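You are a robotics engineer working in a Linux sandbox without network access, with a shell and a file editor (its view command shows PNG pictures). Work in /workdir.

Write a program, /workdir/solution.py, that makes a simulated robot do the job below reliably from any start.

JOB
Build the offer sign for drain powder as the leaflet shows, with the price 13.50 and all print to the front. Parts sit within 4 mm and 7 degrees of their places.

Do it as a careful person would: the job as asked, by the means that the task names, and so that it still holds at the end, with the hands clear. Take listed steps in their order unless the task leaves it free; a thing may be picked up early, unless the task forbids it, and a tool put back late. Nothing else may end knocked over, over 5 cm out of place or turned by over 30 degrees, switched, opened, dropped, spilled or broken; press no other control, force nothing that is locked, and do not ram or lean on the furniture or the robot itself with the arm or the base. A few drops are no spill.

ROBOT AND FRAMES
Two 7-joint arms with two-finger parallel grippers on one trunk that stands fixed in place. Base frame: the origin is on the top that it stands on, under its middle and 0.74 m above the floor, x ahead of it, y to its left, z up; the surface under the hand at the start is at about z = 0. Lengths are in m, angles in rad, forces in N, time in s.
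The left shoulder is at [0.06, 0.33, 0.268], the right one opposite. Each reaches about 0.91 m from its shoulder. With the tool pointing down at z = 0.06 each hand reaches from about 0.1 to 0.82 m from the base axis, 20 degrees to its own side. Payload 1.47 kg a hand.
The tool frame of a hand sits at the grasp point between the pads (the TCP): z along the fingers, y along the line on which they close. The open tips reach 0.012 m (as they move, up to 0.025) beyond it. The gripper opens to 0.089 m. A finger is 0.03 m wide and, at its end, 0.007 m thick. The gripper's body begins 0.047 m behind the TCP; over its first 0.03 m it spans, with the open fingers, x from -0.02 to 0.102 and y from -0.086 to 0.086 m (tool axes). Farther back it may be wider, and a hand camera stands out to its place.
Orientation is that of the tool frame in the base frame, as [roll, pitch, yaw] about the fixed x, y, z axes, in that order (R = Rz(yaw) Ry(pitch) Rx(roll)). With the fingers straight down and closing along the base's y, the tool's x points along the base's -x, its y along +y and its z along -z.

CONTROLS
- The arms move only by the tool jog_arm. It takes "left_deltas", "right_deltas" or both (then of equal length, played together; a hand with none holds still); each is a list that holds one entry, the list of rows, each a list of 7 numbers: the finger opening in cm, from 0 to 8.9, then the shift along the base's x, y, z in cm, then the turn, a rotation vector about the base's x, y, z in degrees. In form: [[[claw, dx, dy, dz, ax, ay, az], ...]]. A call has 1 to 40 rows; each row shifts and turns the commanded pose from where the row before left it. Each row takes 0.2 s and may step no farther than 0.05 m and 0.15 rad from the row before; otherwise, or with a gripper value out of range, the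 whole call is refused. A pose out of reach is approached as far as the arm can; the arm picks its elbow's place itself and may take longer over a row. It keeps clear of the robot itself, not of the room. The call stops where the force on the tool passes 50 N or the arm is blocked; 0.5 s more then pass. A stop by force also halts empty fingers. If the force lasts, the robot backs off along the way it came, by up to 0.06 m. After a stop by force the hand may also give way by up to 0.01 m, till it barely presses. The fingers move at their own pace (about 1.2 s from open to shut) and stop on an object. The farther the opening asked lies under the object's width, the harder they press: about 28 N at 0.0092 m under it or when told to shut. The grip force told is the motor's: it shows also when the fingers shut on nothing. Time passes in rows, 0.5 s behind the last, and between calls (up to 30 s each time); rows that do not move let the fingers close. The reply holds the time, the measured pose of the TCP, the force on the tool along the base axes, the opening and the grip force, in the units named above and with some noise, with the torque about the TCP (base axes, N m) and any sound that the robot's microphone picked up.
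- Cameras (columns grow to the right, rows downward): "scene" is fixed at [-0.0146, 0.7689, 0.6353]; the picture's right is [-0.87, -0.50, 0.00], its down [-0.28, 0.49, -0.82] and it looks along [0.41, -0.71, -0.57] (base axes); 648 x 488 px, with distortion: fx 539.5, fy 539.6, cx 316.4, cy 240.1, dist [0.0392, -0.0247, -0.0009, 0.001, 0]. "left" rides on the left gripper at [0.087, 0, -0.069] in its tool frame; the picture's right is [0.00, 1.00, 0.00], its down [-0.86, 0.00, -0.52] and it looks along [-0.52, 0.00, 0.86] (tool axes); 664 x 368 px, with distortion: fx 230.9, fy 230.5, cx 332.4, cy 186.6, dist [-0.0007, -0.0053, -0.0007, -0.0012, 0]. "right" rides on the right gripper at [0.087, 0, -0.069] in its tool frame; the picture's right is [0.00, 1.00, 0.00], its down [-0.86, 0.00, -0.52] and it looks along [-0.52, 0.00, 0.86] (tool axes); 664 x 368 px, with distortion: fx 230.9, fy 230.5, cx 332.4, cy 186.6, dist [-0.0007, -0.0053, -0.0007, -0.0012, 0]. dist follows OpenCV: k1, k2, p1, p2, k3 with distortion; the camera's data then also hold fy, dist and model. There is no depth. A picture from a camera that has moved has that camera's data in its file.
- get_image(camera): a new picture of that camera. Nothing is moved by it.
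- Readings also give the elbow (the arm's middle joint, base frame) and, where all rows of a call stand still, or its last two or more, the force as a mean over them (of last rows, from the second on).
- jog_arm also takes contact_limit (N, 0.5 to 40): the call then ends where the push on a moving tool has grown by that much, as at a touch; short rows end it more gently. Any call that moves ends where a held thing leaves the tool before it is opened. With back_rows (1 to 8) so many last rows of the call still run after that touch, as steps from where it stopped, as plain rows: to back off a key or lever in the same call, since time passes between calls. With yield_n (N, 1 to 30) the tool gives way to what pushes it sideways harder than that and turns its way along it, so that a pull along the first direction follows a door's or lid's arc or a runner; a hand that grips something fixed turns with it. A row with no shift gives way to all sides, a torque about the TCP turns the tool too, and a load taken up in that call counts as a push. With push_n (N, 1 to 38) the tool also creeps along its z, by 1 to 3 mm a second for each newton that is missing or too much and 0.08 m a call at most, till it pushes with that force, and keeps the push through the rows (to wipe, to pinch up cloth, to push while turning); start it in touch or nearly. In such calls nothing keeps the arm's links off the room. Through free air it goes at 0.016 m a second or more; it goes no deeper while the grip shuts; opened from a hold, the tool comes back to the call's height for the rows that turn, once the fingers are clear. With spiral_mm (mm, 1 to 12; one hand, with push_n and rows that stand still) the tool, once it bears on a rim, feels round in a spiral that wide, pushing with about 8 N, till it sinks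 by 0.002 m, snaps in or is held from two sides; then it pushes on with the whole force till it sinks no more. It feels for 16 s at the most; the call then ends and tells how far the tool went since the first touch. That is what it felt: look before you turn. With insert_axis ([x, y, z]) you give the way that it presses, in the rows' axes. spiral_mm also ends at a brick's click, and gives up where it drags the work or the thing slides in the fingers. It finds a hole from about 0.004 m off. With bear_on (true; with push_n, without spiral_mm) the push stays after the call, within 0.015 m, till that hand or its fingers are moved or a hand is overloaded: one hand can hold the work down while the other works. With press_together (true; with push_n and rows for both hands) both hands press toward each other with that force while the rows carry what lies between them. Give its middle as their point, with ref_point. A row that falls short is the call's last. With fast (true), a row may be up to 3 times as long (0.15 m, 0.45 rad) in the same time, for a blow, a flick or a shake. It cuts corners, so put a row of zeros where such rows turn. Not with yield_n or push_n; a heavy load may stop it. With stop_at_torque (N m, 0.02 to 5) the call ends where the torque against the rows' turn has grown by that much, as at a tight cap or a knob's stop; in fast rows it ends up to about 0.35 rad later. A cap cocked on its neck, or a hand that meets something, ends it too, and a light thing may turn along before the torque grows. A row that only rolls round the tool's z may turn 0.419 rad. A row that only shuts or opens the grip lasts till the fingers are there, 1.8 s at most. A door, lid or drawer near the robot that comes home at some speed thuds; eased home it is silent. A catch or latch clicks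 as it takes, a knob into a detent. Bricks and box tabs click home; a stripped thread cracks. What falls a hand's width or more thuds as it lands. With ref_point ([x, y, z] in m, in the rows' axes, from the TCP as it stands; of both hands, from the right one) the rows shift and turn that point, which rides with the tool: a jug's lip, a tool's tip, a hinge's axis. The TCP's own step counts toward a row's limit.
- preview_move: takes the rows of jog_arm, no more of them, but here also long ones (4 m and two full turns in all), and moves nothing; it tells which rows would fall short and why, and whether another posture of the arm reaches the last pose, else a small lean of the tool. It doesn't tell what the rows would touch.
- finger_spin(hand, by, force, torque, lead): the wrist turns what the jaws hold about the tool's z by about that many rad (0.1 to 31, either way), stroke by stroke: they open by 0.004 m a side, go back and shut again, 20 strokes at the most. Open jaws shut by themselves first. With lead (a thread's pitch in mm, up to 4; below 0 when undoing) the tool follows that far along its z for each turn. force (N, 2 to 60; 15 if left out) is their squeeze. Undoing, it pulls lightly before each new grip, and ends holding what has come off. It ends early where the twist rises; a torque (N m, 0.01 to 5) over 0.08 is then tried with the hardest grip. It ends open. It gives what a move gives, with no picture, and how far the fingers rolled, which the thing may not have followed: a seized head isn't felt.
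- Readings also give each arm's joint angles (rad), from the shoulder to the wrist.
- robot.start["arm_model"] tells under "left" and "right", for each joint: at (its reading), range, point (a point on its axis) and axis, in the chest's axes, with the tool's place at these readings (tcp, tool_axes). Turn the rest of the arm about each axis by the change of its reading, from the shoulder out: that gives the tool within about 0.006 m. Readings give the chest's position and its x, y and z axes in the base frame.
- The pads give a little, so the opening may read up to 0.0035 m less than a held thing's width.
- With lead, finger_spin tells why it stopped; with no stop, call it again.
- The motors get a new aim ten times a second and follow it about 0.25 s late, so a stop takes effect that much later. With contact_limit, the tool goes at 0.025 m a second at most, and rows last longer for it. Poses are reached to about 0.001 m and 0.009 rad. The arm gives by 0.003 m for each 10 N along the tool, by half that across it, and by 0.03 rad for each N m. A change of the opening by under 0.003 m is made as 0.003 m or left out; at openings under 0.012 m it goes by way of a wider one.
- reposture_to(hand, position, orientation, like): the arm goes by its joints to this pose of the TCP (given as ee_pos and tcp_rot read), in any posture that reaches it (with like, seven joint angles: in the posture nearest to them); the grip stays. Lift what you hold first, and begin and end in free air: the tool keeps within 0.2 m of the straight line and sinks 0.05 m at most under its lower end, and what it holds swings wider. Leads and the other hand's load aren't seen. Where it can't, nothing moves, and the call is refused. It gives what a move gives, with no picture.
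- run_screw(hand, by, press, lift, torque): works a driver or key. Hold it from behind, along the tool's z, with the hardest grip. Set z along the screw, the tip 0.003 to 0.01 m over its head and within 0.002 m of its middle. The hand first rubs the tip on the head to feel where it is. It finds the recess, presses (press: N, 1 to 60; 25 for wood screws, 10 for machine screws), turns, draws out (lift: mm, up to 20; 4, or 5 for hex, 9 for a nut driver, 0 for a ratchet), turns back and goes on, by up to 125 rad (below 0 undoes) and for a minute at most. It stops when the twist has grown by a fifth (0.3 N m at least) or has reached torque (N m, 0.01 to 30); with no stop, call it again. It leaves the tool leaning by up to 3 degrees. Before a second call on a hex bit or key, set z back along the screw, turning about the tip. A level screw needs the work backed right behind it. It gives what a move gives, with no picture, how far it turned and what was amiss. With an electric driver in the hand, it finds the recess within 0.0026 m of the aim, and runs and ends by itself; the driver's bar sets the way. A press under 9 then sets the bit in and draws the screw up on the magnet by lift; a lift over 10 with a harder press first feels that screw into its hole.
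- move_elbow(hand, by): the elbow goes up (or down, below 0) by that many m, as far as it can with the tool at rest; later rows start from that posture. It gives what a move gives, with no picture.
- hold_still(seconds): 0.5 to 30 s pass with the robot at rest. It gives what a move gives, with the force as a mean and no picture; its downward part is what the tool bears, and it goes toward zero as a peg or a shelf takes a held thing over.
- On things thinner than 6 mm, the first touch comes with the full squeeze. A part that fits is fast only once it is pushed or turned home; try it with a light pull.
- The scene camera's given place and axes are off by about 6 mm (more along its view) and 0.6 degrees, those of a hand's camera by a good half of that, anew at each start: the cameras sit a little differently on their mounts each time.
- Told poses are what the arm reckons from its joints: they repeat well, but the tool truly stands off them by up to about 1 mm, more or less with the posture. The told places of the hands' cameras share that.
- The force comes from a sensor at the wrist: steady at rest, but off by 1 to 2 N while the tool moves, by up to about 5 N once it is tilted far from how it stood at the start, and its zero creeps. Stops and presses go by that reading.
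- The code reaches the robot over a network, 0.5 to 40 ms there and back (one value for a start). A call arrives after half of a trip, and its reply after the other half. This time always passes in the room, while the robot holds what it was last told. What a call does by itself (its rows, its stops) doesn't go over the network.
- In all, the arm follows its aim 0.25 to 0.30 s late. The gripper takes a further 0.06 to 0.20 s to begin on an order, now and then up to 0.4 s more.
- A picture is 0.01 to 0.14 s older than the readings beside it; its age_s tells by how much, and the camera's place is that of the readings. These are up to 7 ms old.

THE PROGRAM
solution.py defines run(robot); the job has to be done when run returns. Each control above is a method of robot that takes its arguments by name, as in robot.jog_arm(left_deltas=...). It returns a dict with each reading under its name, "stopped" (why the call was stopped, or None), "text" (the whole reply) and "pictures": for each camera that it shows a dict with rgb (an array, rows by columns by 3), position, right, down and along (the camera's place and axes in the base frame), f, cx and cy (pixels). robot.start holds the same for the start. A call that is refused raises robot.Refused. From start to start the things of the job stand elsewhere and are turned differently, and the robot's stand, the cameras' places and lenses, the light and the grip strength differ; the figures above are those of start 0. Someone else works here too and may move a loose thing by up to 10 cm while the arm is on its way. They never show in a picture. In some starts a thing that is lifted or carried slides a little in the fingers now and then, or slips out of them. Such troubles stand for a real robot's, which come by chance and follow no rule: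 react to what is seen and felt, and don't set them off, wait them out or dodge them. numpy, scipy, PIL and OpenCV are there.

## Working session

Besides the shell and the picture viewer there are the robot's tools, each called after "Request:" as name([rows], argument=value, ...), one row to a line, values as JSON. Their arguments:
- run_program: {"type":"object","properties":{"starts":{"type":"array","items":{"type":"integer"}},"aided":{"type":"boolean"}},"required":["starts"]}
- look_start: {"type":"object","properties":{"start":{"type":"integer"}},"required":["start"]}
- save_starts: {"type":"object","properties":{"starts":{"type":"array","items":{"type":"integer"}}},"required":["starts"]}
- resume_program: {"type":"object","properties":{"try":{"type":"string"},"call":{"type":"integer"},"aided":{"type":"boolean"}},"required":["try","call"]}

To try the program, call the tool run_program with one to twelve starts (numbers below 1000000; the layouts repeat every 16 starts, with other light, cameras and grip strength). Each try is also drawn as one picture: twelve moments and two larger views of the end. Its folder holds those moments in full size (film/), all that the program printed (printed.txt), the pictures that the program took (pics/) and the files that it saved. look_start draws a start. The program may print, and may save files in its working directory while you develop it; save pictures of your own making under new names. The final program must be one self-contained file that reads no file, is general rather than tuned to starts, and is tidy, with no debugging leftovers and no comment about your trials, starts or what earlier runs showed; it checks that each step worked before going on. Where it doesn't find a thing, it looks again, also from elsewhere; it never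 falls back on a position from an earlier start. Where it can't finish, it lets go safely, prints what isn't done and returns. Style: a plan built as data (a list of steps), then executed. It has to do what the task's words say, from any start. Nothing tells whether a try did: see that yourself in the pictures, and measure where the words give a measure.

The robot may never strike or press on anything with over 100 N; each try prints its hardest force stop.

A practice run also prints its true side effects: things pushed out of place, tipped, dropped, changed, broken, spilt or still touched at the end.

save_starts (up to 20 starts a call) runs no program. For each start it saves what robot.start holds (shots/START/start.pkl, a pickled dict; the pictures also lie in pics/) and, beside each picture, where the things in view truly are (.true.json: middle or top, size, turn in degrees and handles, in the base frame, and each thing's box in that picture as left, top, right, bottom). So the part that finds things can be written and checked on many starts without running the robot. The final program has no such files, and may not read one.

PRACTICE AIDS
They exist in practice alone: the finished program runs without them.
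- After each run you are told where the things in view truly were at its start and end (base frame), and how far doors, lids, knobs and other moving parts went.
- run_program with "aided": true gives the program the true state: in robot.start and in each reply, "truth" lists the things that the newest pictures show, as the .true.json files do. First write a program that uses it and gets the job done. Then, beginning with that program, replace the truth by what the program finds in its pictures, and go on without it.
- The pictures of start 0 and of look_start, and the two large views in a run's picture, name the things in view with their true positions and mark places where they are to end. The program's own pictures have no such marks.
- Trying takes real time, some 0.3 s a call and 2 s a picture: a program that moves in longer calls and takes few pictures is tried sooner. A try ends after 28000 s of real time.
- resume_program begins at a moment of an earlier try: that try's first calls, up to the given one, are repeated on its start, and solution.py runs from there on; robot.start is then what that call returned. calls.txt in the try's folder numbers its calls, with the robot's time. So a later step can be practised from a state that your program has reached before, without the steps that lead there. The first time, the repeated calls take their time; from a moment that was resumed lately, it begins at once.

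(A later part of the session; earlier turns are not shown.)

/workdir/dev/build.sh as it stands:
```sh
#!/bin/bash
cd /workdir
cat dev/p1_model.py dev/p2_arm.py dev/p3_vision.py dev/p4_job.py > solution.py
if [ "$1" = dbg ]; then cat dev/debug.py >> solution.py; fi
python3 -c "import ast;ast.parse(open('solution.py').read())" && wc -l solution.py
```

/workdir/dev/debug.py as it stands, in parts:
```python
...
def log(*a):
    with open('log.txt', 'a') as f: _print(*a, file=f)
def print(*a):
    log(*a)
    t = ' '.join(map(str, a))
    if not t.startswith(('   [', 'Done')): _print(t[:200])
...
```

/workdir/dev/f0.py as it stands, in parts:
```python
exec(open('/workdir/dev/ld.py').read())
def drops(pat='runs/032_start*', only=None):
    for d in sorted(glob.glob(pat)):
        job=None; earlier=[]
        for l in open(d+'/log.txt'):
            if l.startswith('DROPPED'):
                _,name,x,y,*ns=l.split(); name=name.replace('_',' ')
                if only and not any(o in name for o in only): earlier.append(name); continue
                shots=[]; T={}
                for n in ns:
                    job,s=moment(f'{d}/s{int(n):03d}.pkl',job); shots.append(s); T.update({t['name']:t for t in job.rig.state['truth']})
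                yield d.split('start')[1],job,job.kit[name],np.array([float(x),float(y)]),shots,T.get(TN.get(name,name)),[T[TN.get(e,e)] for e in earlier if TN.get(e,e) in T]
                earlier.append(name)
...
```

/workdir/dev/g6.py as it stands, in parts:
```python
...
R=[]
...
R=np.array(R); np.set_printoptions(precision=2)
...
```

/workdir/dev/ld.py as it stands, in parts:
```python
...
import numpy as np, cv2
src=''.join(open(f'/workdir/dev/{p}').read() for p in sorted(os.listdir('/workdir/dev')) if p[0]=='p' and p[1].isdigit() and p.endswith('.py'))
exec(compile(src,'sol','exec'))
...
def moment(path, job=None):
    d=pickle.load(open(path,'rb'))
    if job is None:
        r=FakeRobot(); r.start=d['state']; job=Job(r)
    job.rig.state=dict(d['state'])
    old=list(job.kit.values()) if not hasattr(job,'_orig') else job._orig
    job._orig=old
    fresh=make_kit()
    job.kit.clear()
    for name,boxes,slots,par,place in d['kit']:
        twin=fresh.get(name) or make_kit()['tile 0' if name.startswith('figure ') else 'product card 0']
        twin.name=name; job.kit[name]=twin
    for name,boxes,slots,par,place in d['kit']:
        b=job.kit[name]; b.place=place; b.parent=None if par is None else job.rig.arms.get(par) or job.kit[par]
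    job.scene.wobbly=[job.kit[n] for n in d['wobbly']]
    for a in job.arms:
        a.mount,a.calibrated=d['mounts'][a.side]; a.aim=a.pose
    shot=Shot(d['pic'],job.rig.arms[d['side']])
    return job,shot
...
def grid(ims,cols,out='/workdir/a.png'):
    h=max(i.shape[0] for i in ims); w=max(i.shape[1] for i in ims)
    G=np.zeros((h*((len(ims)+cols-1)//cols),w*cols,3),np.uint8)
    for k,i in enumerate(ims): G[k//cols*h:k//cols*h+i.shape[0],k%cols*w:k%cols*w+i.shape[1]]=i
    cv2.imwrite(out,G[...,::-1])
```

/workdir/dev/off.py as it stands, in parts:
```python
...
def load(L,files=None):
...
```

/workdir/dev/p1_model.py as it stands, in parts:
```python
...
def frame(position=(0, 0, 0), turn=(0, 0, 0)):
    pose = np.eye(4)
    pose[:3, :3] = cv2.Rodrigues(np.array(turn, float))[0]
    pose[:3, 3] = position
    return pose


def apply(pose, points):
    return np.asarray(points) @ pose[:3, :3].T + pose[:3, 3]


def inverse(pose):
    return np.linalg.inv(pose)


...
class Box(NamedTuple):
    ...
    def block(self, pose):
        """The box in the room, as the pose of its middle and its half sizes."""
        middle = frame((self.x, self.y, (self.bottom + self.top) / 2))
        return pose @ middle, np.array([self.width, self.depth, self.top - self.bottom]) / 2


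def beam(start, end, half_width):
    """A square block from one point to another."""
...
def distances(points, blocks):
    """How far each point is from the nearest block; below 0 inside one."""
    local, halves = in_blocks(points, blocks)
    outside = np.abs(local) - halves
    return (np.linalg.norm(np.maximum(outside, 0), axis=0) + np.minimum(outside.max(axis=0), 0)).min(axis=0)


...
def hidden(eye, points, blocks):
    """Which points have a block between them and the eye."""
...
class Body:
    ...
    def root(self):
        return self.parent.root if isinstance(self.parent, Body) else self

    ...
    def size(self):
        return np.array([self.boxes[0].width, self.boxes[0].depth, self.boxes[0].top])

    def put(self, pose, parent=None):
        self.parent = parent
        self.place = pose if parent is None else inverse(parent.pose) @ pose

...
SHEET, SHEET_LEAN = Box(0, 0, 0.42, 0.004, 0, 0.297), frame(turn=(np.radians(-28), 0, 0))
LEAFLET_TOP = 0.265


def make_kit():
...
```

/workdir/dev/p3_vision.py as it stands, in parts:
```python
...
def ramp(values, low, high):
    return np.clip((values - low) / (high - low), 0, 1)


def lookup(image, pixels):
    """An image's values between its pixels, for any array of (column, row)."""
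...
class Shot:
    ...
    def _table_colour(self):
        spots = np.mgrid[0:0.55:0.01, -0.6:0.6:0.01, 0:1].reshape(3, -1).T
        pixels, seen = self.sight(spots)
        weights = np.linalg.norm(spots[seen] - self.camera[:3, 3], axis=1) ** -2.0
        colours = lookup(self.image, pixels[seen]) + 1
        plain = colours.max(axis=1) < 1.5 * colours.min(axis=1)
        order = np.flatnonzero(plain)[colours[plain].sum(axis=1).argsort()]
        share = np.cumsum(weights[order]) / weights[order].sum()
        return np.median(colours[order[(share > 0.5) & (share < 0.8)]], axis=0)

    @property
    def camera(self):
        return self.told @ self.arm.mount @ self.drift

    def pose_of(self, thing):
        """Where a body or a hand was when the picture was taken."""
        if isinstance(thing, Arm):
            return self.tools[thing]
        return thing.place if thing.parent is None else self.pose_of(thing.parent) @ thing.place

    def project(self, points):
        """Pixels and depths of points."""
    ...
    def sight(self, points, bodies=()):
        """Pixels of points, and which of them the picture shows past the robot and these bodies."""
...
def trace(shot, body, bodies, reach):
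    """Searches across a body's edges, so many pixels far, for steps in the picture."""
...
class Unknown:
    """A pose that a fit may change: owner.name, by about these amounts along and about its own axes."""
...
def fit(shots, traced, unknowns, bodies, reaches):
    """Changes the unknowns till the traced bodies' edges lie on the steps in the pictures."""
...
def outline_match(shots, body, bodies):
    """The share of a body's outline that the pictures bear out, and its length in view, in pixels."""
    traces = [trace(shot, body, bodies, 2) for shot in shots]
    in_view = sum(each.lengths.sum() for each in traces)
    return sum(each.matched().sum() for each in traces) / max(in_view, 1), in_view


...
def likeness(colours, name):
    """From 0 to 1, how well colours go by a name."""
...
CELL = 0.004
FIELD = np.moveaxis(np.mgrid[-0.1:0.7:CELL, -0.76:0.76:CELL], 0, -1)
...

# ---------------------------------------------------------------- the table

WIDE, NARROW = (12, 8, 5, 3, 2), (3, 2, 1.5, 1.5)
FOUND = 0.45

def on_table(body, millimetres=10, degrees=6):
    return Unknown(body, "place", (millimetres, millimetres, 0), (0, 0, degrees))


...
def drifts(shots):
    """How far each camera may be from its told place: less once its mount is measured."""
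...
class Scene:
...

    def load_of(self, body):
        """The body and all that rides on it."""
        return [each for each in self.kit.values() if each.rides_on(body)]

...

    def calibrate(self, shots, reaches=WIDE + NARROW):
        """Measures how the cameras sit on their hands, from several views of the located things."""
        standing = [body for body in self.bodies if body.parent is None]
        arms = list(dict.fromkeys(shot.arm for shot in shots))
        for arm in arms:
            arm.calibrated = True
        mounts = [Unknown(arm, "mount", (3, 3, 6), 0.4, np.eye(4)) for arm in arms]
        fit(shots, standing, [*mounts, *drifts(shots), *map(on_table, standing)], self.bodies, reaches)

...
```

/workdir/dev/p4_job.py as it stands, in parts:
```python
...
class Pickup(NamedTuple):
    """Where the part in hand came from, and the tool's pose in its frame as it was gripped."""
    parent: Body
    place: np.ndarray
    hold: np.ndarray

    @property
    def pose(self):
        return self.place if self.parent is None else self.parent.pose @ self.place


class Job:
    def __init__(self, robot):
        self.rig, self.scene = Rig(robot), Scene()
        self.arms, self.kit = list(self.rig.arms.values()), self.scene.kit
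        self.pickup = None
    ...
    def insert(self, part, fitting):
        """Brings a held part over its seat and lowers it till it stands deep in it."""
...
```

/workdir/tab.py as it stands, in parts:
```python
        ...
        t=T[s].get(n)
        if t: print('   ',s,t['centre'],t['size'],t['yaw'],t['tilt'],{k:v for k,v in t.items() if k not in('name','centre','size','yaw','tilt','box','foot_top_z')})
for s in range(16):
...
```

View /workdir/a.png

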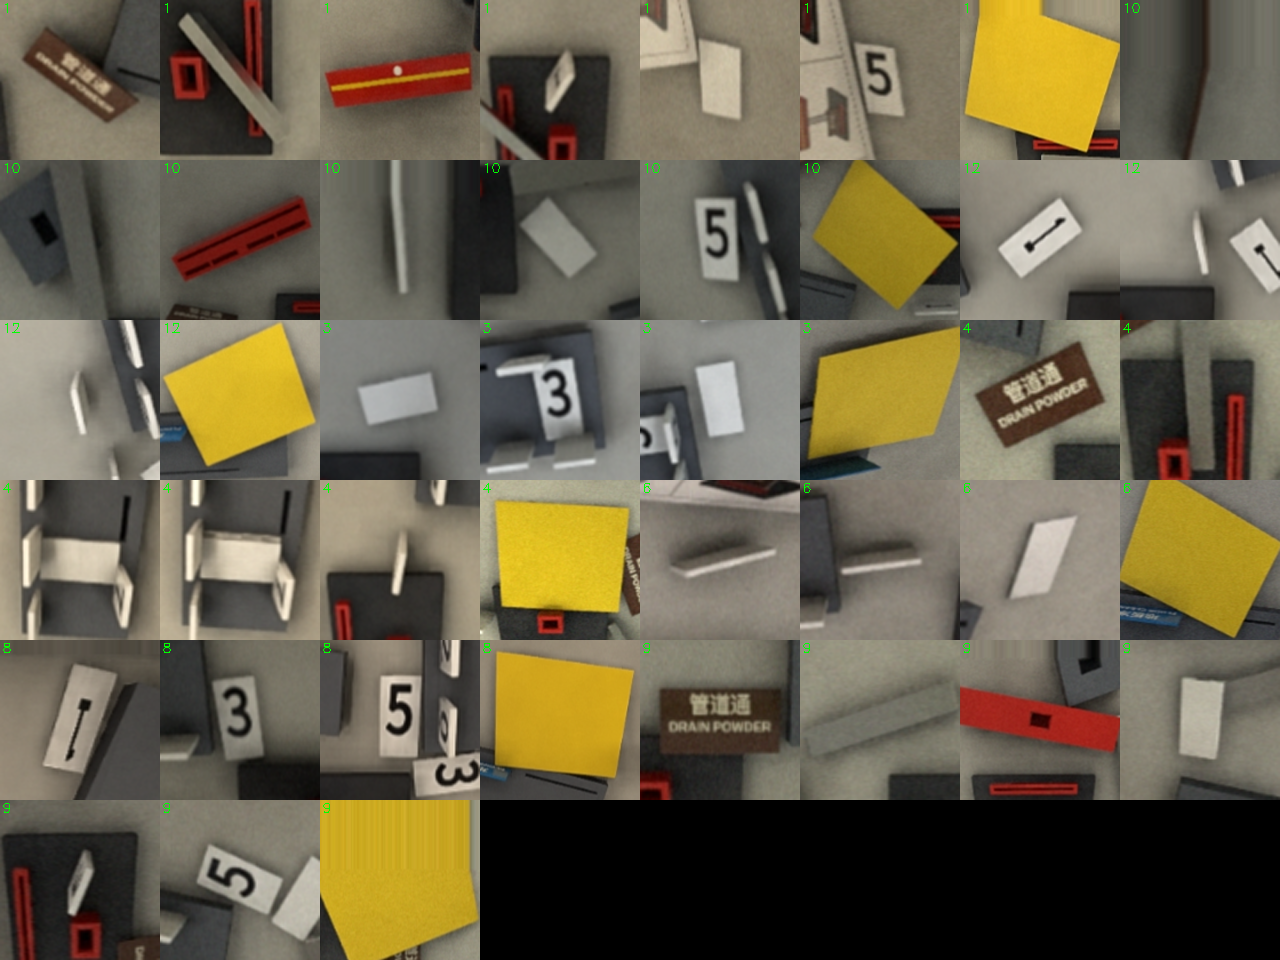

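```bash
cd /workdir && cat > dev/p3b_fallen.py <<'EOF'


# ---------------------------------------------------------------- fallen parts

WAYS = np.radians(np.arange(0, 180, 22.5))
RESTS = Rotation.from_rotvec([(0, 0, 0), (np.pi / 2, 0, 0), (0, np.pi / 2, 0)])


def strange_steps(shot, bodies, blocks):
    """Maps, one for each of the WAYS, of a picture's steps that nothing known accounts for; and what is known."""
    rows, columns = shot.image.shape[:2]
    down, right = np.mgrid[0:rows:2, 0:columns:2].reshape(2, -1)
    rays = np.c_[right - shot.lens["cx"], down - shot.lens["cy"], np.full(len(down), shot.lens["f"])]
    eye, rays = shot.camera[:3, 3], rays @ shot.camera[:3, :3].T
    ground = eye + rays * eye[2] / np.maximum(-rays[:, 2:], 1)
    known = (np.abs(ground[:, :2] - (0.3, 0)) > (0.4, 0.62)).any(axis=1) | (down > rows - 24)
    blocks = [*blocks, *shot.robot, *(box.block(body.pose) for body in bodies for box in body.boxes
                                      if box.colour != "dark")]
    known[~known] = hidden(eye, ground[~known], blocks)
    known = cv2.resize(np.uint8(known).reshape(rows // 2, -1), (columns, rows), interpolation=cv2.INTER_NEAREST)
    for body in bodies:
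        pixels = np.int32(shot.project(apply(body.pose, trace(shot, body, bodies, 1.5).points))[0].round())
        known[pixels[:, 1], pixels[:, 0]] = 1
    known = cv2.dilate(known, np.ones((7, 7), np.uint8)) > 0
    slope_down, slope_right = np.gradient(np.log(shot.image + 0.1), axis=(0, 1))
    doubled = ((slope_right + 1j * slope_down) ** 2).mean(axis=2)
    steps = ramp(np.abs(doubled) ** 0.5, 0.012, 0.045) * ~known
    return np.float32([steps * np.maximum(np.cos(np.angle(doubled) - 2 * way), 0) ** 3 for way in WAYS]), known


def support(shot, steps, part, turns, middles):
    """For many poses of a part, the length of its outline that lies on steps, less a share of the rest, in m."""
    start, end, *faces = part.edges[:12].transpose(1, 0, 2)
    centre = (0, 0, part.size[2] / 2)
    view = np.einsum("nij,ni->nj", turns, shot.camera[:3, 3] - middles)[:, None] - ((start + end) / 2 - centre)
    poses, edges = np.nonzero(((view * faces[0]).sum(axis=2) > 0) != ((view * faces[1]).sum(axis=2) > 0))
    first, last = (shot.project(np.einsum("nij,nj->ni", turns[poses], corners[edges] - centre) + middles[poses])[0]
                   for corners in (start, end))
    along = last - first
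    ways = np.int32(np.arctan2(-along[:, 0], along[:, 1]) / WAYS[1] + 8.5) % len(WAYS)
    pixels = np.int32(first[:, None] + np.linspace(0.06, 0.94, 8)[:, None] * along[:, None] + 0.5)
    pixels = np.clip(pixels, 0, np.array(steps.shape[:0:-1]) - 1)
    values = steps[ways[:, None], pixels[..., 1], pixels[..., 0]].mean(axis=1)
    return np.bincount(poses, values * np.linalg.norm(along, axis=1), len(turns))


def fallen_poses(shots, part, bodies, blocks, count=12):
    """Poses, however turned, in which a part's outline follows the most of the steps that nothing accounts for."""
    chance = np.random.default_rng(0)
    maps = [strange_steps(shot, bodies, blocks) for shot in shots]
    spots = np.insert(FIELD.reshape(-1, 2), 2, 0.015, axis=1)
    density = []
    for shot, (steps, _) in zip(shots, maps):
        pixels, seen = shot.sight(spots)
        marks = np.float32(lookup(steps.max(axis=0), pixels) * seen).reshape(FIELD.shape[:2])
        density.append(cv2.GaussianBlur(marks, (0, 0), part.size.max() / 4 / CELL).ravel())
    density = np.sort(density, axis=0)[-2] ** 2 + 1e-12
    tries = 60000
    turns = (Rotation.from_rotvec(chance.normal(0, 0.3, (tries, 3)) * chance.random((tries, 1)) ** 2
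                                  + chance.uniform(0, np.pi, (tries, 1)) * (0, 0, 1))
             * RESTS[chance.choice(3, tries, p=(0.2, 0.6, 0.2))]).as_matrix()
    middles = chance.choice(spots, tries, p=density / density.sum())
    middles[:, 2] = np.abs(turns[:, 2]) @ part.size / 2 + chance.choice((0, 0, 0.016, 0.028), tries)
    for blur, kept in [(4, 600), (3, 400), (2, 300), (1.5, 200), (1, 100), (0.7, count)]:
        scores = 0
        for shot, (steps, known) in zip(shots, maps):
            wide = [cv2.GaussianBlur(cv2.dilate(each, np.ones((2 * int(blur / 1.4) + 1,) * 2)), (0, 0), blur * 0.7) for each in steps]
            scores = scores + support(shot, np.array(wide) - 0.15 * ~known, part, turns, middles)
        order = np.argsort(-scores)
        cells = np.c_[middles / 0.012, np.abs(turns).reshape(-1, 9) * 2.5][order].round()
        order = order[np.sort(np.unique(cells, axis=0, return_index=True)[1])[:kept]]
        best = [frame(middle) @ frame(turn=Rotation.from_matrix(turn).as_rotvec()) @ frame((0, 0, -part.size[2] / 2))
                for middle, turn in zip(middles[order[:count]], turns[order[:count]])]
        order = np.repeat(order, 12000 // kept)
        stir = chance.normal(0, 0.0012 * blur, (len(order), 6)) * (np.diff(order, prepend=-1) == 0)[:, None]
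        turns = Rotation.from_rotvec(stir[:, 3:] * 2.5 / part.size.max()).as_matrix() @ turns[order]
        middles = middles[order] + stir[:, :3]
        middles[:, 2] = np.maximum(middles[:, 2], np.abs(turns[:, 2]) @ part.size / 2)
    return best
EOF
sed -i 's#dev/p3_vision.py dev/p4_job.py#dev/p3_vision.py dev/p3b_fallen.py dev/p4_job.py#' dev/build.sh
sed -i "s/if p\[0\]=='p' and p\[1\].isdigit() and p.endswith('.py'))/if p[0]=='p' and p[1].isdigit() and p.endswith('.py'))/; s/job.scene.wobbly=\[/job.scene.leaflet=d.get('leaflet'); job.scene.wobbly=[/" dev/ld.py
cat > dev/f1.py <<'EOF'
__name__='x'
exec(open('/workdir/dev/f0.py').read())
import time
def masks(job,earlier,t):
    b=[beam(a.points[0]*[1,1,0],a.points[0]*[1,1,0]+[0,0,.03],.09) for a in job.arms]
    if job.scene.leaflet is not None: b.append((job.scene.leaflet[0],job.scene.leaflet[1]+(.02,.015,.01)))
    for e in earlier:
        if np.linalg.norm(np.subtract(e['centre'],t['centre']))>(max(e['size'])+max(t['size']))/2*.75 or max(e['size'])<.07 and np.linalg.norm(np.subtract(e['centre'],t['centre']))>.04:
            r=max(e['size'])*.52; lo,hi=e['foot_top_z']; b.append((frame(e['centre']),np.array([r,r,(hi-lo)/2])))
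    return b
ims=[]; out=[]
for d,job,part,spot,shots,t,earlier in drops(sys.argv[1] if len(sys.argv)>1 else 'runs/032_start*'):
    if t is None: continue
    c=np.array(t['centre']); t0=time.time(); bodies=job.scene.bodies
    poses=fallen_poses(shots,part,bodies,masks(job,earlier,t)); R=[]
    for k,p in enumerate(poses):
        part.put(p); fit(shots,[part],[Unknown(part,'place',4,6)],job.scene.bodies,(3,2,2,1.5,1.5))
        m,n=outline_match(shots,part,job.scene.bodies); R.append((m,n,k,part.pose))
    m,n,k,p=max(R,key=lambda r:(r[0]-.3)*r[1]); part.put(p)
    err=np.linalg.norm(apply(p,(0,0,part.size[2]/2))-c)*1000; tilt=np.degrees(np.arccos(abs(p[2,2])))
    out.append(f"{d} {part.name[:4]}{part.name[-1]} k{k} {m:.2f}/{n:.0f} e{err:.0f} t{tilt-min(t['tilt'],180-t['tilt']):.0f}"+(' BAD' if err>5 else ''))
    pickle.dump(p,open(f'/tmp/fallen_{d}_{part.name}.pkl','wb'))
print('; '.join(out), time.time()-t0)
EOF
(OMP_NUM_THREADS=1 python3 dev/f1.py 'runs/032_start1*' > /tmp/o1 2>&1 &  OMP_NUM_THREADS=1 python3 dev/f1.py 'runs/032_start[3-9]' > /tmp/o2 2>&1; wait); cat /tmp/o1 /tmp/o2
```

```text
1 draid k7 0.85/613 e1 t-1; 1 postt k6 0.97/602 e1 t0; 1 headd k2 0.93/1004 e1 t-1; 1 figu1 k7 0.34/211 e296 t82 BAD; 1 figu3 k2 0.81/28 e559 t-64 BAD; 1 figu5 k8 0.42/209 e385 t-51 BAD; 1 offed k11 1.00/1225 e0 t-0; 10 draid k11 0.88/492 e2 t1; 10 postt k3 0.42/450 e365 t-12 BAD; 10 headd k6 0.96/1009 e1 t1; 10 figu1 k0 0.95/330 e1 t-0; 10 figu3 k0 0.68/188 e283 t-37 BAD; 10 figu5 k5 1.00/393 e3 t-0; 10 offed k10 1.00/1297 e1 t0; 12 figu1 k0 1.00/399 e1 t-1; 12 figu3 k7 0.23/155 e319 t79 BAD; 12 figu5 k9 0.72/251 e204 t64 BAD; 12 offed k0 1.00/1330 e2 t-0 4.76562762260437
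3 figu1 k9 0.96/355 e2 t-0; 3 figu3 k5 0.75/168 e272 t-3 BAD; 3 figu5 k8 0.97/385 e2 t-1; 3 offed k6 1.00/874 e2 t-0; 4 draid k6 1.00/634 e2 t-1; 4 postt k11 0.58/411 e208 t-35 BAD; 4 figu1 k0 0.99/321 e1 t-1; 4 figu3 k0 0.18/24 e581 t-66 BAD; 4 figu5 k3 0.88/219 e330 t88 BAD; 4 offed k9 1.00/1262 e2 t-1; 6 figu1 k7 0.61/118 e161 t-12 BAD; 6 figu3 k0 0.87/331 e1 t-0; 6 figu5 k0 0.75/255 e644 t-1 BAD; 6 offed k11 1.00/1256 e2 t-0; 8 figu1 k7 0.97/390 e2 t-2; 8 figu3 k5 0.56/307 e161 t-0 BAD; 8 figu5 k3 0.96/319 e1 t-2; 8 offed k9 0.99/1288 e2 t-1; 9 draid k11 0.95/643 e2 t-1; 9 postt k2 0.03/76 e595 t-47 BAD; 9 headd k7 0.97/1059 e1 t0; 9 figu1 k10 0.99/405 e1 t-1; 9 figu3 k8 0.69/323 e230 t79 BAD; 9 figu5 k5 0.98/401 e0 t-2; 9 offed k11 1.00/1149 e1 t-0 4.341187477111816
```

```bash
cd /workdir && cat > dev/f2.py <<'EOF'
__name__='x'
exec(open('/workdir/dev/f0.py').read())
exec(open('/workdir/dev/f1.py').read().split('ims=[]')[0].split('import time')[1])
ims=[]
for spec in sys.argv[1:]:
  dd,nm=spec.split(':')
  for d,job,part,spot,shots,t,earlier in drops(f'runs/032_start{dd}',[nm]):
    for s in shots[:2]:
        st,known=strange_steps(s,job.scene.bodies,masks(job,earlier,t))
        im=np.clip(s.lens['rgb']*1.0,0,255).astype(np.uint8); im[known]=im[known]//2+np.uint8((0,0,50)); im[...,0]=np.maximum(im[...,0],st.max(0)*255)
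        p=s.project(np.array(t['centre']))[0]; cv2.circle(im,tuple(int(v) for v in p),35,(0,255,0),1)
        ims.append(im[:,12:-12])
grid(ims,2)
EOF
OMP_NUM_THREADS=1 python3 dev/f2.py "12:e 3" 9:post "8:e 3"
```

```text
(no output)
```

View /workdir/a.png

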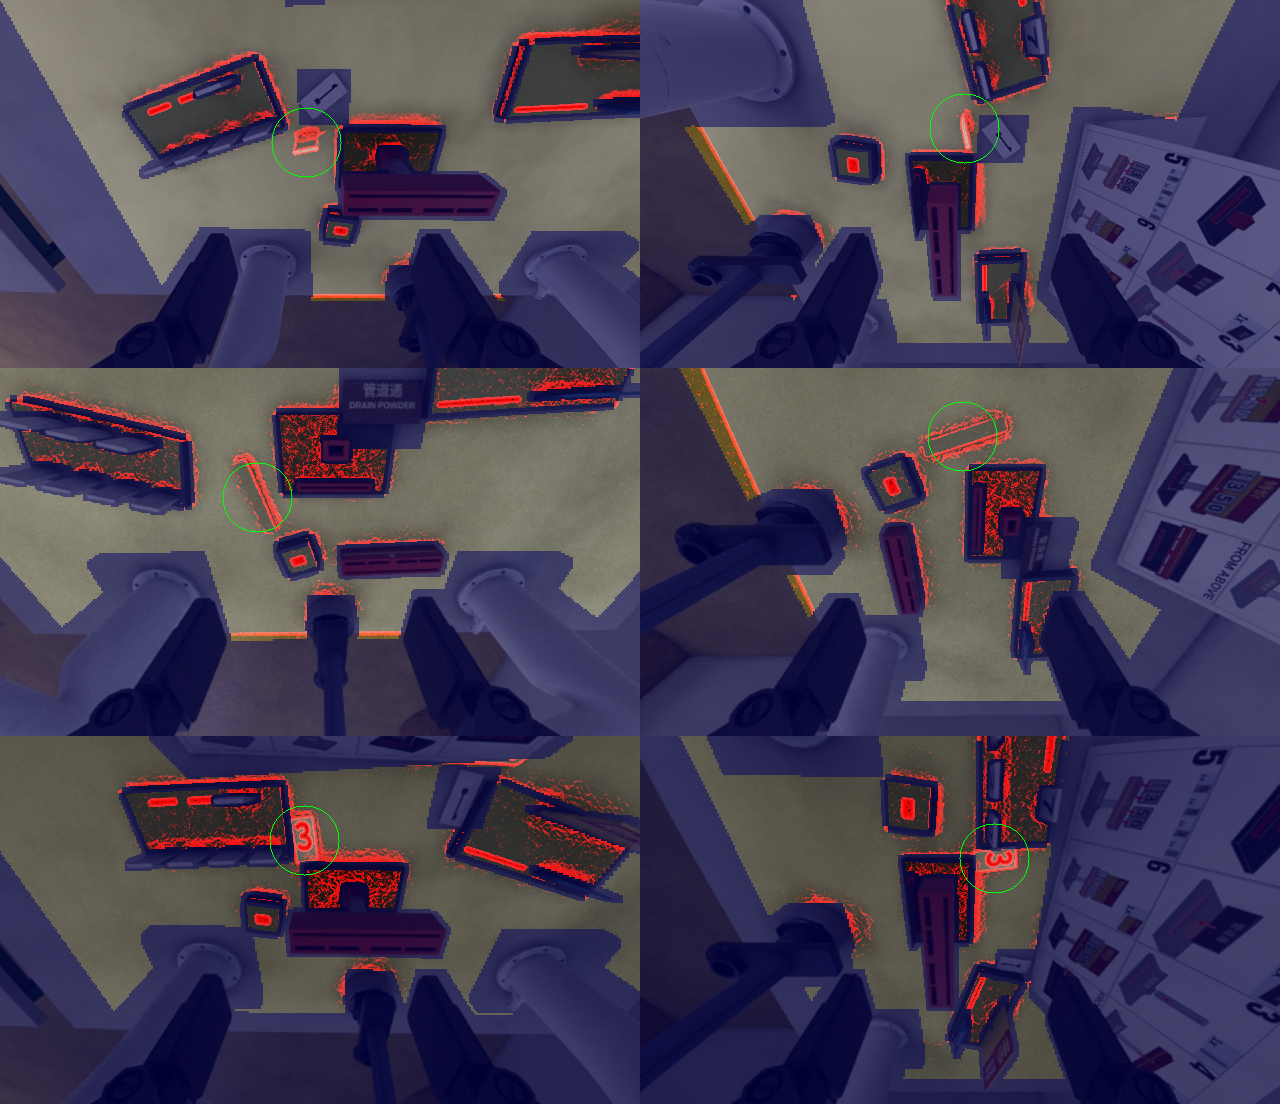

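```bash
cd /workdir && python3 - <<'EOF'
p='dev/p3b_fallen.py'
s=open(p).read()
s=s.replace("def strange_steps(shot, bodies, blocks):","def strange_steps(shot, colour, bodies, blocks):")
s=s.replace("(np.abs(ground[:, :2] - (0.3, 0)) > (0.4, 0.62))","(np.abs(ground[:, :2] - (0.32, 0)) > (0.38, 0.62))")
s=s.replace("np.ones((7, 7), np.uint8)) > 0","np.ones((5, 5), np.uint8)) > 0")
s=s.replace('''np.gradient(np.log(shot.image + 0.1), axis=(0, 1))''','''np.gradient(shot.image - cv2.GaussianBlur(shot.image, (0, 0), 2.5), axis=(0, 1))''')
s=s.replace('''    steps = ramp(np.abs(doubled) ** 0.5, 0.012, 0.045) * ~known
''','''    slope = np.abs(doubled) ** 0.5
    sharp = slope > 0.6 * cv2.dilate(slope, np.ones((7, 7)))
    beside = cv2.dilate(np.float32(likeness(shot.image, colour)), np.ones((5, 5)))
    steps = ramp(slope, 0.008, 0.03) * sharp * beside * ~known
''')
s=s.replace("strange_steps(shot, bodies, blocks) for","strange_steps(shot, part.boxes[0].colour, bodies, blocks) for")
open(p,'w').write(s)
EOF
sed -i 's/strange_steps(s,job/strange_steps(s,part.boxes[0].colour,job/' dev/f2.py
cat > dev/f1.sh <<'EOF'
cd /workdir; (OMP_NUM_THREADS=1 python3 dev/f1.py 'runs/032_start1*' > /tmp/o1 2>&1 &  OMP_NUM_THREADS=1 python3 dev/f1.py 'runs/032_start[3-9]' > /tmp/o2 2>&1; wait); cat /tmp/o1 /tmp/o2 | tr ';' '\n' > /tmp/o; grep -E "BAD|Error|line" /tmp/o | tr '\n' ';'; echo; echo good: $(grep -v BAD /tmp/o | grep -o '[01]\.[0-9]*/' | tr -d / | sort | tr '\n' ' ')
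EOF
bash dev/f1.sh; OMP_NUM_THREADS=1 python3 dev/f2.py 9:post "8:e 3"
```

```text
 1 figu1 k3 0.11/34 e571 t46 BAD; 1 figu5 k6 0.06/43 e645 t-7 BAD; 10 draid k6 0.33/343 e67 t25 BAD; 9 postt k3 0.13/88 e621 t-71 BAD; 9 figu5 k9 0.98/403 e7 t-1 BAD;
good: 0.77 0.83 0.86 0.86 0.86 0.88 0.90 0.93 0.94 0.94 0.95 0.95 0.95 0.95 0.97 0.97 0.97 0.97 0.97 0.98 0.98 0.99 0.99 0.99 0.99 1.00 1.00 1.00 1.00 1.00 1.00 1.00 1.00 1.00 1.00 1.00 1.00 1.00
```

View /workdir/a.png

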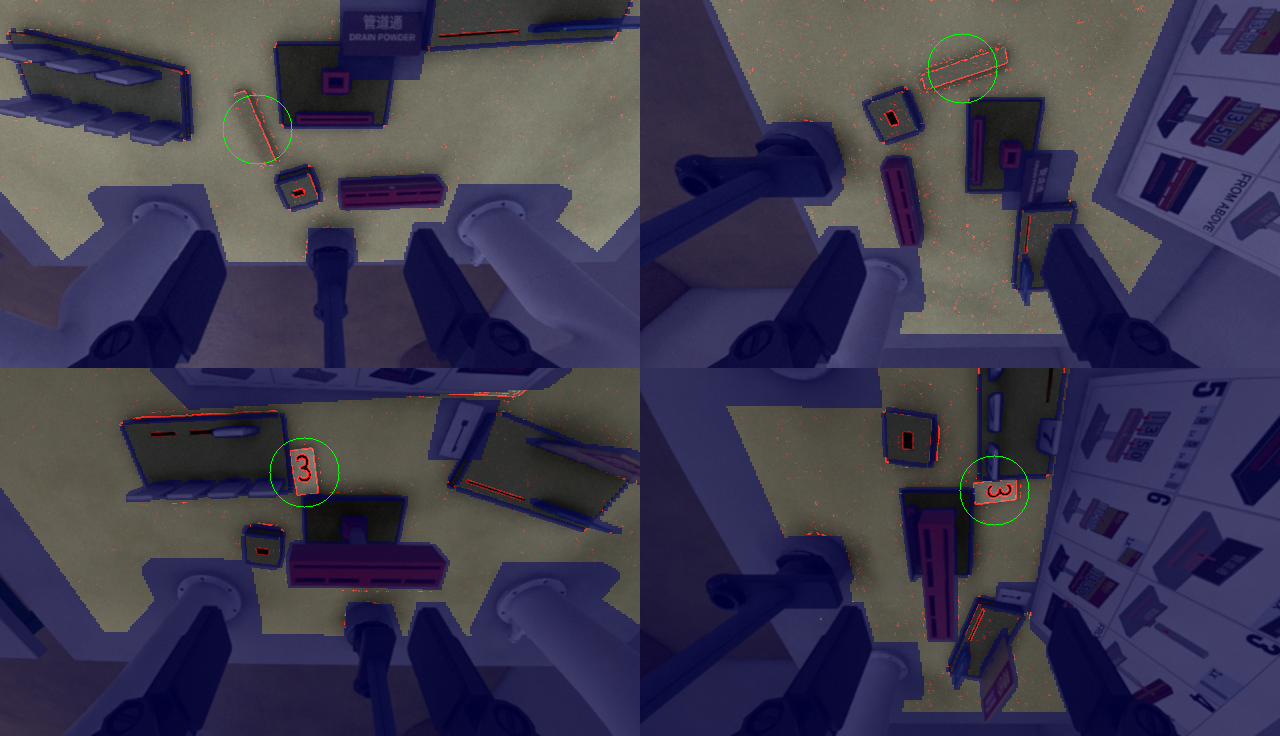

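```bash
cd /workdir; cat > dev/f3.py <<'EOF'
exec(open('/workdir/dev/ld.py').read())
f=sorted(glob.glob('runs/029_start35/s*.pkl'))[-1]
job,s=moment(f); ims=[]
for n in ('drain powder card','head','offer card','figure 3'):
    b=job.kit[n]; w,d,h=b.size
    z,x=np.mgrid[h:0:-.0004,-w/2:w/2:.0004]
    px=s.project(apply(b.pose,np.stack([x,x*0-d/2,z],-1)))[0]
    ims.append(np.clip(lookup(s.lens['rgb'].astype(np.float32),px)*1.4,0,255).astype(np.uint8))
exec(open('/workdir/dev/f0.py').read().split("if __name__")[0].split('\n',1)[1])
for pat,n in (('runs/032_start4','drain'),('runs/032_start1','head')):
  for d,job,b,spot,shots,t,_ in drops(pat,[n]):
    p=pickle.load(open(f'/tmp/fallen_{d}_{b.name}.pkl','rb')); w,dd,h=b.size; s=shots[0]
    y=-dd/2 if p[2,1]<0 else dd/2
    z,x=np.mgrid[h:0:-.0004,-w/2:w/2:.0004]
    px=s.project(apply(p,np.stack([x*np.sign(-y),x*0+y,z],-1)))[0]
    ims.append(np.clip(lookup(s.lens['rgb'].astype(np.float32),px)*1.4,0,255).astype(np.uint8))
grid(ims,3)
EOF
OMP_NUM_THREADS=1 python3 dev/f3.py
```

```text
(no output)
```

View /workdir/a.png

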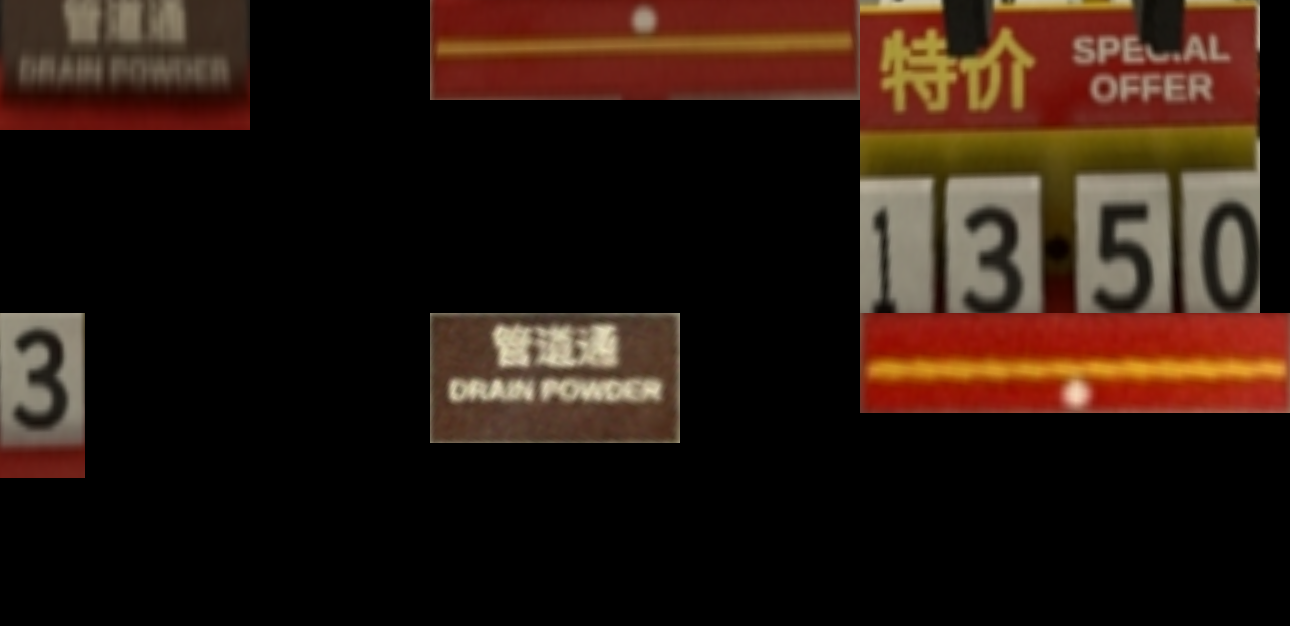

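```bash
cd /workdir && mkdir -p dev/old3 && cp dev/p?_*.py dev/old3/ && python3 - <<'EOF'
p='dev/p3b_fallen.py'
open(p,'w').write('''

# ---------------------------------------------------------------- fallen parts

WAYS = np.radians(np.arange(0, 180, 22.5))
RESTS = Rotation.from_rotvec([(0, 0, 0), (np.pi / 2, 0, 0), (0, np.pi / 2, 0)])


def strange_steps(shot, colour, bodies, fixtures):
    """Maps, one for each of the WAYS, of the sharp steps beside a colour that no known thing accounts for;
    and a map of where known things leave room for any."""
    rows, columns = shot.image.shape[:2]
    down, right = np.mgrid[0:rows:2, 0:columns:2].reshape(2, -1)
    rays = np.c_[right - shot.lens["cx"], down - shot.lens["cy"], np.full(len(down), shot.lens["f"])]
    eye, rays = shot.camera[:3, 3], rays @ shot.camera[:3, :3].T
    ground = eye + rays * eye[2] / np.maximum(-rays[:, 2:], 1)
    blocks = [box.block(body.pose) for body in bodies for box in body.boxes if box.colour != "dark"]
    free = (distances(ground, [TABLE]) < 0.001) & (down < rows - 24)
    free[free] = ~hidden(eye, ground[free], [*blocks, *fixtures, *shot.robot])
    free = cv2.resize(np.uint8(free).reshape((rows + 1) // 2, -1), (columns, rows), interpolation=cv2.INTER_NEAREST)
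    for body in bodies:
        pixels = np.int32(shot.project(apply(body.pose, trace(shot, body, bodies, 1.5).points))[0].round())
        free[pixels[:, 1], pixels[:, 0]] = 0
    free = cv2.erode(free, np.ones((5, 5)), borderValue=0)
    slope_down, slope_right = np.gradient(shot.image - cv2.GaussianBlur(shot.image, (0, 0), 2.5), axis=(0, 1))
    doubled = ((slope_right + 1j * slope_down) ** 2).mean(axis=2)
    slope = np.abs(doubled) ** 0.5
    steps = (ramp(slope, 0.008, 0.025) * (slope > 0.6 * cv2.dilate(slope, np.ones((7, 7)))) * free
             * cv2.dilate(np.float32(likeness(shot.image, colour)), np.ones((5, 5))))
    return np.float32([steps * np.maximum(np.cos(np.angle(doubled) - 2 * way), 0) ** 3 for way in WAYS]), free


def outline_sums(shot, maps, part, turns, middles):
    """For many poses of a part, the sum along its outline of maps, one for each of the WAYS."""
    start, end, *faces = part.edges[:12].transpose(1, 0, 2)
    start, end = start - part.middle, end - part.middle
    view = np.einsum("nij,ni->nj", turns, shot.camera[:3, 3] - middles)[:, None] - (start + end) / 2
    poses, edges = np.nonzero(((view * faces[0]).sum(axis=2) > 0) != ((view * faces[1]).sum(axis=2) > 0))
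    first, last = (shot.project(np.einsum("nij,nj->ni", turns[poses], corners[edges]) + middles[poses])[0]
                   for corners in (start, end))
    along = last - first
    ways = np.int32(np.round(np.arctan2(-along[:, 0], along[:, 1]) / WAYS[1])) % len(WAYS)
    pixels = np.int32(first[:, None] + np.linspace(0.06, 0.94, 8)[:, None] * along[:, None] + 0.5)
    pixels = np.clip(pixels, 0, np.array(maps.shape[:0:-1]) - 1)
    means = maps[ways[:, None], pixels[..., 1], pixels[..., 0]].mean(axis=1)
    return np.bincount(poses, means * np.linalg.norm(along, axis=1), len(turns))


def resting_guesses(shots, steps, part, chance, count=60000):
    """Random turns and middles of a part at rest, mostly where two pictures or more show steps."""
    spots, crowding = np.insert(FIELD.reshape(-1, 2), 2, 0.015, axis=1), []
    for shot, maps in zip(shots, steps):
        pixels, seen = shot.sight(spots)
        marks = np.float32(lookup(maps.max(axis=0), pixels) * seen).reshape(FIELD.shape[:2])
        crowding.append(cv2.GaussianBlur(marks, (0, 0), part.size.max() / 4 / CELL).ravel())
    odds = np.float64(np.sort(crowding, axis=0)[-2]) ** 2 + 1e-12
    leans = Rotation.from_rotvec(chance.normal(0, 0.3, (count, 3)) * chance.random((count, 1)) ** 2)
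    yaws = Rotation.from_rotvec(chance.uniform(0, np.pi, (count, 1)) * (0, 0, 1))
    turns = (leans * yaws * RESTS[chance.choice(3, count, p=(0.2, 0.6, 0.2))]).as_matrix()
    middles = chance.choice(spots, count, p=odds / odds.sum())
    middles[:, 2] = np.abs(turns[:, 2]) @ part.size / 2 + chance.choice((0, 0, 0.016, 0.028), count)
    return turns, middles


def fallen_poses(shots, part, bodies, fixtures):
    """Poses, however turned, in which a part's outline follows the most of the steps that nothing accounts for."""
    chance = np.random.default_rng(0)
    steps, rooms = zip(*[strange_steps(shot, part.boxes[0].colour, bodies, fixtures) for shot in shots])
    turns, middles = resting_guesses(shots, steps, part, chance)
    for blur, kept in [(4, 600), (3, 400), (2, 300), (1.5, 200), (1, 100), (0.7, 12)]:
        brush, scores = np.ones((2 * int(blur / 1.4) + 1,) * 2), 0
        for shot, maps, room in zip(shots, steps, rooms):
            wide = np.array([cv2.GaussianBlur(cv2.dilate(each, brush), (0, 0), 0.7 * blur) for each in maps])
            scores = scores + outline_sums(shot, wide - 0.12 * room, part, turns, middles)
        order = np.argsort(-scores)
        kinds = np.c_[middles / 0.012, 2.5 * np.abs(turns).reshape(-1, 9)][order].round()
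        order = np.repeat(order[np.sort(np.unique(kinds, axis=0, return_index=True)[1])[:kept]], 12000 // kept)
        leaders = np.diff(order, prepend=-1) != 0
        stir = chance.normal(0, 0.0012 * blur, (len(order), 6)) * ~leaders[:, None]
        turns = Rotation.from_rotvec(2.5 * stir[:, 3:] / part.size.max()).as_matrix() @ turns[order]
        middles = middles[order] + stir[:, :3]
        middles[:, 2] = np.maximum(middles[:, 2], np.abs(turns[:, 2]) @ part.size / 2)
    return [frame(middle, turn) @ frame(-part.middle)
            for middle, turn in zip(middles[leaders], Rotation.from_matrix(turns[leaders]).as_rotvec())]


def print_contrast(shot, part, bodies):
    """How much more print a picture shows high up on a part's front than low down; 0 if it doesn't show that."""
    width, depth, height = part.size
    up, across = np.mgrid[0.1:0.9:31j, -1:1:5j]
    spots = np.stack([np.hstack([0.005 * across, 0.42 * width * across]), np.full((31, 10), -depth / 2 - 1e-4),
                      np.hstack([up, up]) * height], axis=2)
    pose = shot.pose_of(part)
    pixels, seen = shot.sight(apply(pose, spots.reshape(-1, 3)), bodies)
    view = apply(inverse(pose), shot.camera[:3, 3]) - part.middle
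    seen = seen.reshape(31, 10)
    if -view[1] < 0.45 * np.linalg.norm(view) or min(seen[:7, :5].mean(), seen[-7:, :5].mean()) < 0.8:
        return 0
    light = np.log(lookup(shot.image[..., 1], pixels) + 0.05).reshape(31, 10)
    ink = np.abs(light - np.median(light[:, 5:][seen[:, 5:]])) * seen
    return ink[-7:, :5].mean() - ink[:7, :5].mean()
''')
p='dev/p1_model.py'
s=open(p).read()
s=s.replace('''    def put(self, pose, parent=None):''','''    @property
    def middle(self):
        return self.size * (0, 0, 0.5)

    def about_middle(self, turn):
        """A turn round the middle, in the body's own frame."""
        return frame(self.middle, turn) @ frame(-self.middle)

    def put(self, pose, parent=None):''')
s=s.replace('''LEAFLET_TOP = 0.265
''','''LEAFLET_TOP = 0.265
TABLE = Box(0.32, 0, 0.76, 1.24, -0.1, 0).block(np.eye(4))
''')
open(p,'w').write(s)

p='dev/p3_vision.py'
s=open(p).read()
a,b=s.split('''# ---------------------------------------------------------------- the table
''')
open(p,'w').write(a.rstrip()+'\n')
b=b.replace('''    def calibrate(self, shots, reaches''','''    def search_fallen(self, shots, part, fixtures):
        """Seeks a part that may lie anywhere and any way round. Returns whether it was found."""
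        part.put(None)
        bodies = self.bodies
        standing, others = [body for body in bodies if body.parent is None], self.blocks()
        fit(shots, standing, [*(on_table(body, 2, 1) for body in standing), *drifts(shots)], bodies, NARROW)
        best, best_pose = 30, None
        for _ in range(3):
            poses = fallen_poses(shots, part, bodies, fixtures)
            for pose in poses:
                part.put(pose)
                fit(shots, [part], [Unknown(part, "place", 4, 6)], [part, *bodies], (3, 2, *NARROW[1:]))
                match, in_view = outline_match(shots, part, [part, *bodies])
                if (match - 0.65) * in_view > best and distances([apply(part.pose, part.middle)], others)[0] > 0.001:
                    best, best_pose = (match - 0.65) * in_view, part.pose
            if best_pose is not None:
                break
            fixtures = [*fixtures, *((pose, half + 0.005) for pose, half in part.blocks(poses[0]))]
        part.put(best_pose)
        return best_pose is not None

    def read_print(self, shots, part):
        """Turns a part's pose so that its front and its top agree with its print. Returns whether that was clear."""
        place, turns, contrasts = part.place, [part.about_middle(turn) for turn in np.pi * np.eye(4, 3, -1)], []
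        for turn in turns:
            part.place = place @ turn
            contrasts.append(max(print_contrast(shot, part, self.bodies) for shot in shots))
        clear = max(contrasts) > 0.2
        part.place = place @ turns[np.argmax(contrasts) if clear else 0]
        return clear

    def follow_loose(self, shots, part, millimetres, degrees):
        """Fits a part that may have shifted any way by about so much. Returns whether the pictures bear it out."""
        place = part.place
        fit(shots, [part], [Unknown(part, "place", millimetres, degrees)], self.bodies, WIDE[1:] + NARROW[2:])
        if outline_match(shots, part, self.bodies)[0] < 0.5:
            part.place = place
        return outline_match(shots, part, self.bodies)[0] >= 0.5

    def calibrate(self, shots, reaches''')
b=b.replace('''    def load_of(self, body):''','''    def blocks(self, but=None):
        """The blocks of all that stands on the table."""
        return [block for body in self.bodies if body is not but and body.root.parent is None
                for block in body.blocks()]

    def load_of(self, body):''')
open('dev/p3c_scene.py','w').write('\n\n# ---------------------------------------------------------------- the table\n'+b)
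s=open('dev/p3_vision.py').read()
s=s.replace('''        order = np.flatnonzero(plain)[colours[plain].sum(axis=1).argsort()]
        share = np.cumsum(weights[order]) / weights[order].sum()
        return np.median(colours[order[(share > 0.5) & (share < 0.8)]], axis=0)
''','''        order = np.flatnonzero(plain)[colours[plain].sum(axis=1).argsort()]
        share = np.cumsum(weights[order]) / max(weights[order].sum(), 1e-9)
        usual = colours[order[(share > 0.5) & (share < 0.8)]]
        return np.median(usual if len(usual) else self.image.reshape(-1, 3) + 1, axis=0)
''')
open('dev/p3_vision.py','w').write(s)
s=open('dev/p3b_fallen.py').read()
EOF
sed -i 's#dev/p3b_fallen.py dev/p4_job.py#dev/p3b_fallen.py dev/p3c_scene.py dev/p4_job.py#' dev/build.sh
python3 - <<'EOF'
s=open('/workdir/dev/f1.py').read()
a=s.index("    poses=fallen_poses"); b=s.index("    err=np")
s=s[:a]+'''    ok=job.scene.search_fallen(shots,part,masks(job,earlier,t))
    if not ok: out.append(f'{d} {part.name} notfound BAD'); continue
    m,n=outline_match(shots,part,job.scene.bodies); place=part.place; cs=[]
    for turn in np.pi*np.eye(4,3,-1):
        part.place=place@part.about_middle(turn); cs.append(max(print_contrast(s,part,job.scene.bodies) for s in shots))
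    part.place=place; k=job.scene.read_print(shots,part); p=part.pose
    k=f"{int(k)} [{' '.join(f'{v:.2f}' for v in sorted(cs)[::-1][:2])}] up{p[2,2]:.1f}/{np.cos(np.radians(t['tilt'])):.1f} front{-p[2,1]:.1f}"
'''+s[b:]
open('/workdir/dev/f1.py','w').write(s)
EOF
bash dev/f1.sh; grep -v BAD /tmp/o | grep -v "^$" | sed 's/ [01]\.[0-9]*\/[0-9]* e.*//' | paste - - - | cut -c1-200
```

```text
 1 figure 1 notfound BAD; 1 figure 5 notfound BAD; 4 post notfound BAD; 6 figure 5 notfound BAD; 9 postt k0 [0.02 0.00] up-0.0/0.0 front0.5 0.71/628 e12 t-0 BAD; 9 figure 1 notfound BAD; 9 figure 3 notfound BAD;
good: 0.0 0.0 0.0 0.0 0.0 0.0 0.0 0.0 0.0 0.0 0.0 0.0 0.0 0.0 0.0 0.0 0.0 0.1 0.1 0.1 0.1 0.1 0.2 0.2 0.2 0.2 0.2 0.2 0.4 0.6 0.85 0.86 0.86 0.87 0.88 0.90 0.90 0.90 0.94 0.94 0.95 0.96 0.96 0.96 0.96 0.96 0.97 0.97 0.97 0.97 0.97 0.97 0.98 0.99 0.99 1.0 1.0 1.0 1.0 1.0 1.0 1.00 1.00 1.00 1.00 1.00 1.00 1.00 1.00 1.00 1.00 1.00
1 draid k1 [0.40 0.03] up0.6/0.6 front0.8	 1 postt k0 [0.00 0.00] up0.2/-0.2 front-0.2	 1 headd k1 [1.22 0.00] up-0.0/0.0 front1.0
 1 figu3 k0 [0.01 0.00] up-0.0/0.0 front-1.0	 1 offed k0 [0.01 0.00] up0.2/-0.2 front-1.0	 10 draid k0 [0.00 0.00] up1.0/-1.0 front-0.0
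 10 postt k0 [0.05 0.03] up0.0/0.0 front-1.0	 10 headd k0 [0.00 0.00] up1.0/1.0 front0.0	 10 figu1 k0 [0.00 0.00] up0.0/0.0 front0.0
 10 figu3 k0 [0.03 0.00] up-0.0/0.0 front-1.0	 10 figu5 k1 [0.79 0.00] up0.1/0.1 front0.9	 10 offed k0 [0.04 0.01] up-0.1/0.1 front-1.0
 12 figu1 k1 [0.32 0.00] up-0.0/0.0 front1.0	 12 figu3 k0 [0.00 0.00] up1.0/1.0 front-0.0	 12 figu5 k0 [0.00 0.00] up1.0/1.0 front0.1
 12 offed k0 [0.02 0.00] up0.2/-0.2 front-1.0	3 figu1 k0 [0.03 0.00] up-0.0/0.0 front-1.0	 3 figu3 k1 [0.54 0.00] up0.0/0.0 front1.0
 3 figu5 k0 [0.00 0.00] up-0.0/0.0 front-1.0	 3 offed k0 [0.02 0.00] up0.0/0.0 front-1.0	 4 draid k1 [0.60 0.04] up-0.0/0.0 front1.0
 4 figu1 k1 [0.29 0.00] up0.1/0.0 front1.0	 4 figu3 k1 [0.21 0.00] up-0.0/0.0 front1.0	 4 figu5 k0 [0.00 0.00] up1.0/1.0 front0.0
 4 offed k0 [0.04 0.00] up-0.2/0.1 front-1.0	 6 figu1 k0 [0.00 0.00] up-0.0/0.0 front-0.0	 6 figu3 k0 [0.00 0.00] up0.0/0.0 front-0.0
 6 offed k0 [0.05 0.00] up0.2/-0.2 front-1.0	 8 figu1 k1 [0.32 0.00] up0.1/0.0 front1.0	 8 figu3 k1 [0.72 0.00] up-0.0/0.0 front1.0
 8 figu5 k1 [0.95 0.00] up-0.1/0.0 front1.0	 8 offed k0 [0.02 0.00] up0.2/-0.2 front-1.0	 9 draid k1 [0.66 0.08] up-0.4/-0.4 front0.9
 9 headd k0 [0.07 0.00] up1.0/-1.0 front-0.0	 9 figu5 k1 [0.81 0.00] up-0.0/0.0 front1.0	 9 offed k0 [0.01 0.00] up0.0/0.0 front-0.9
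```

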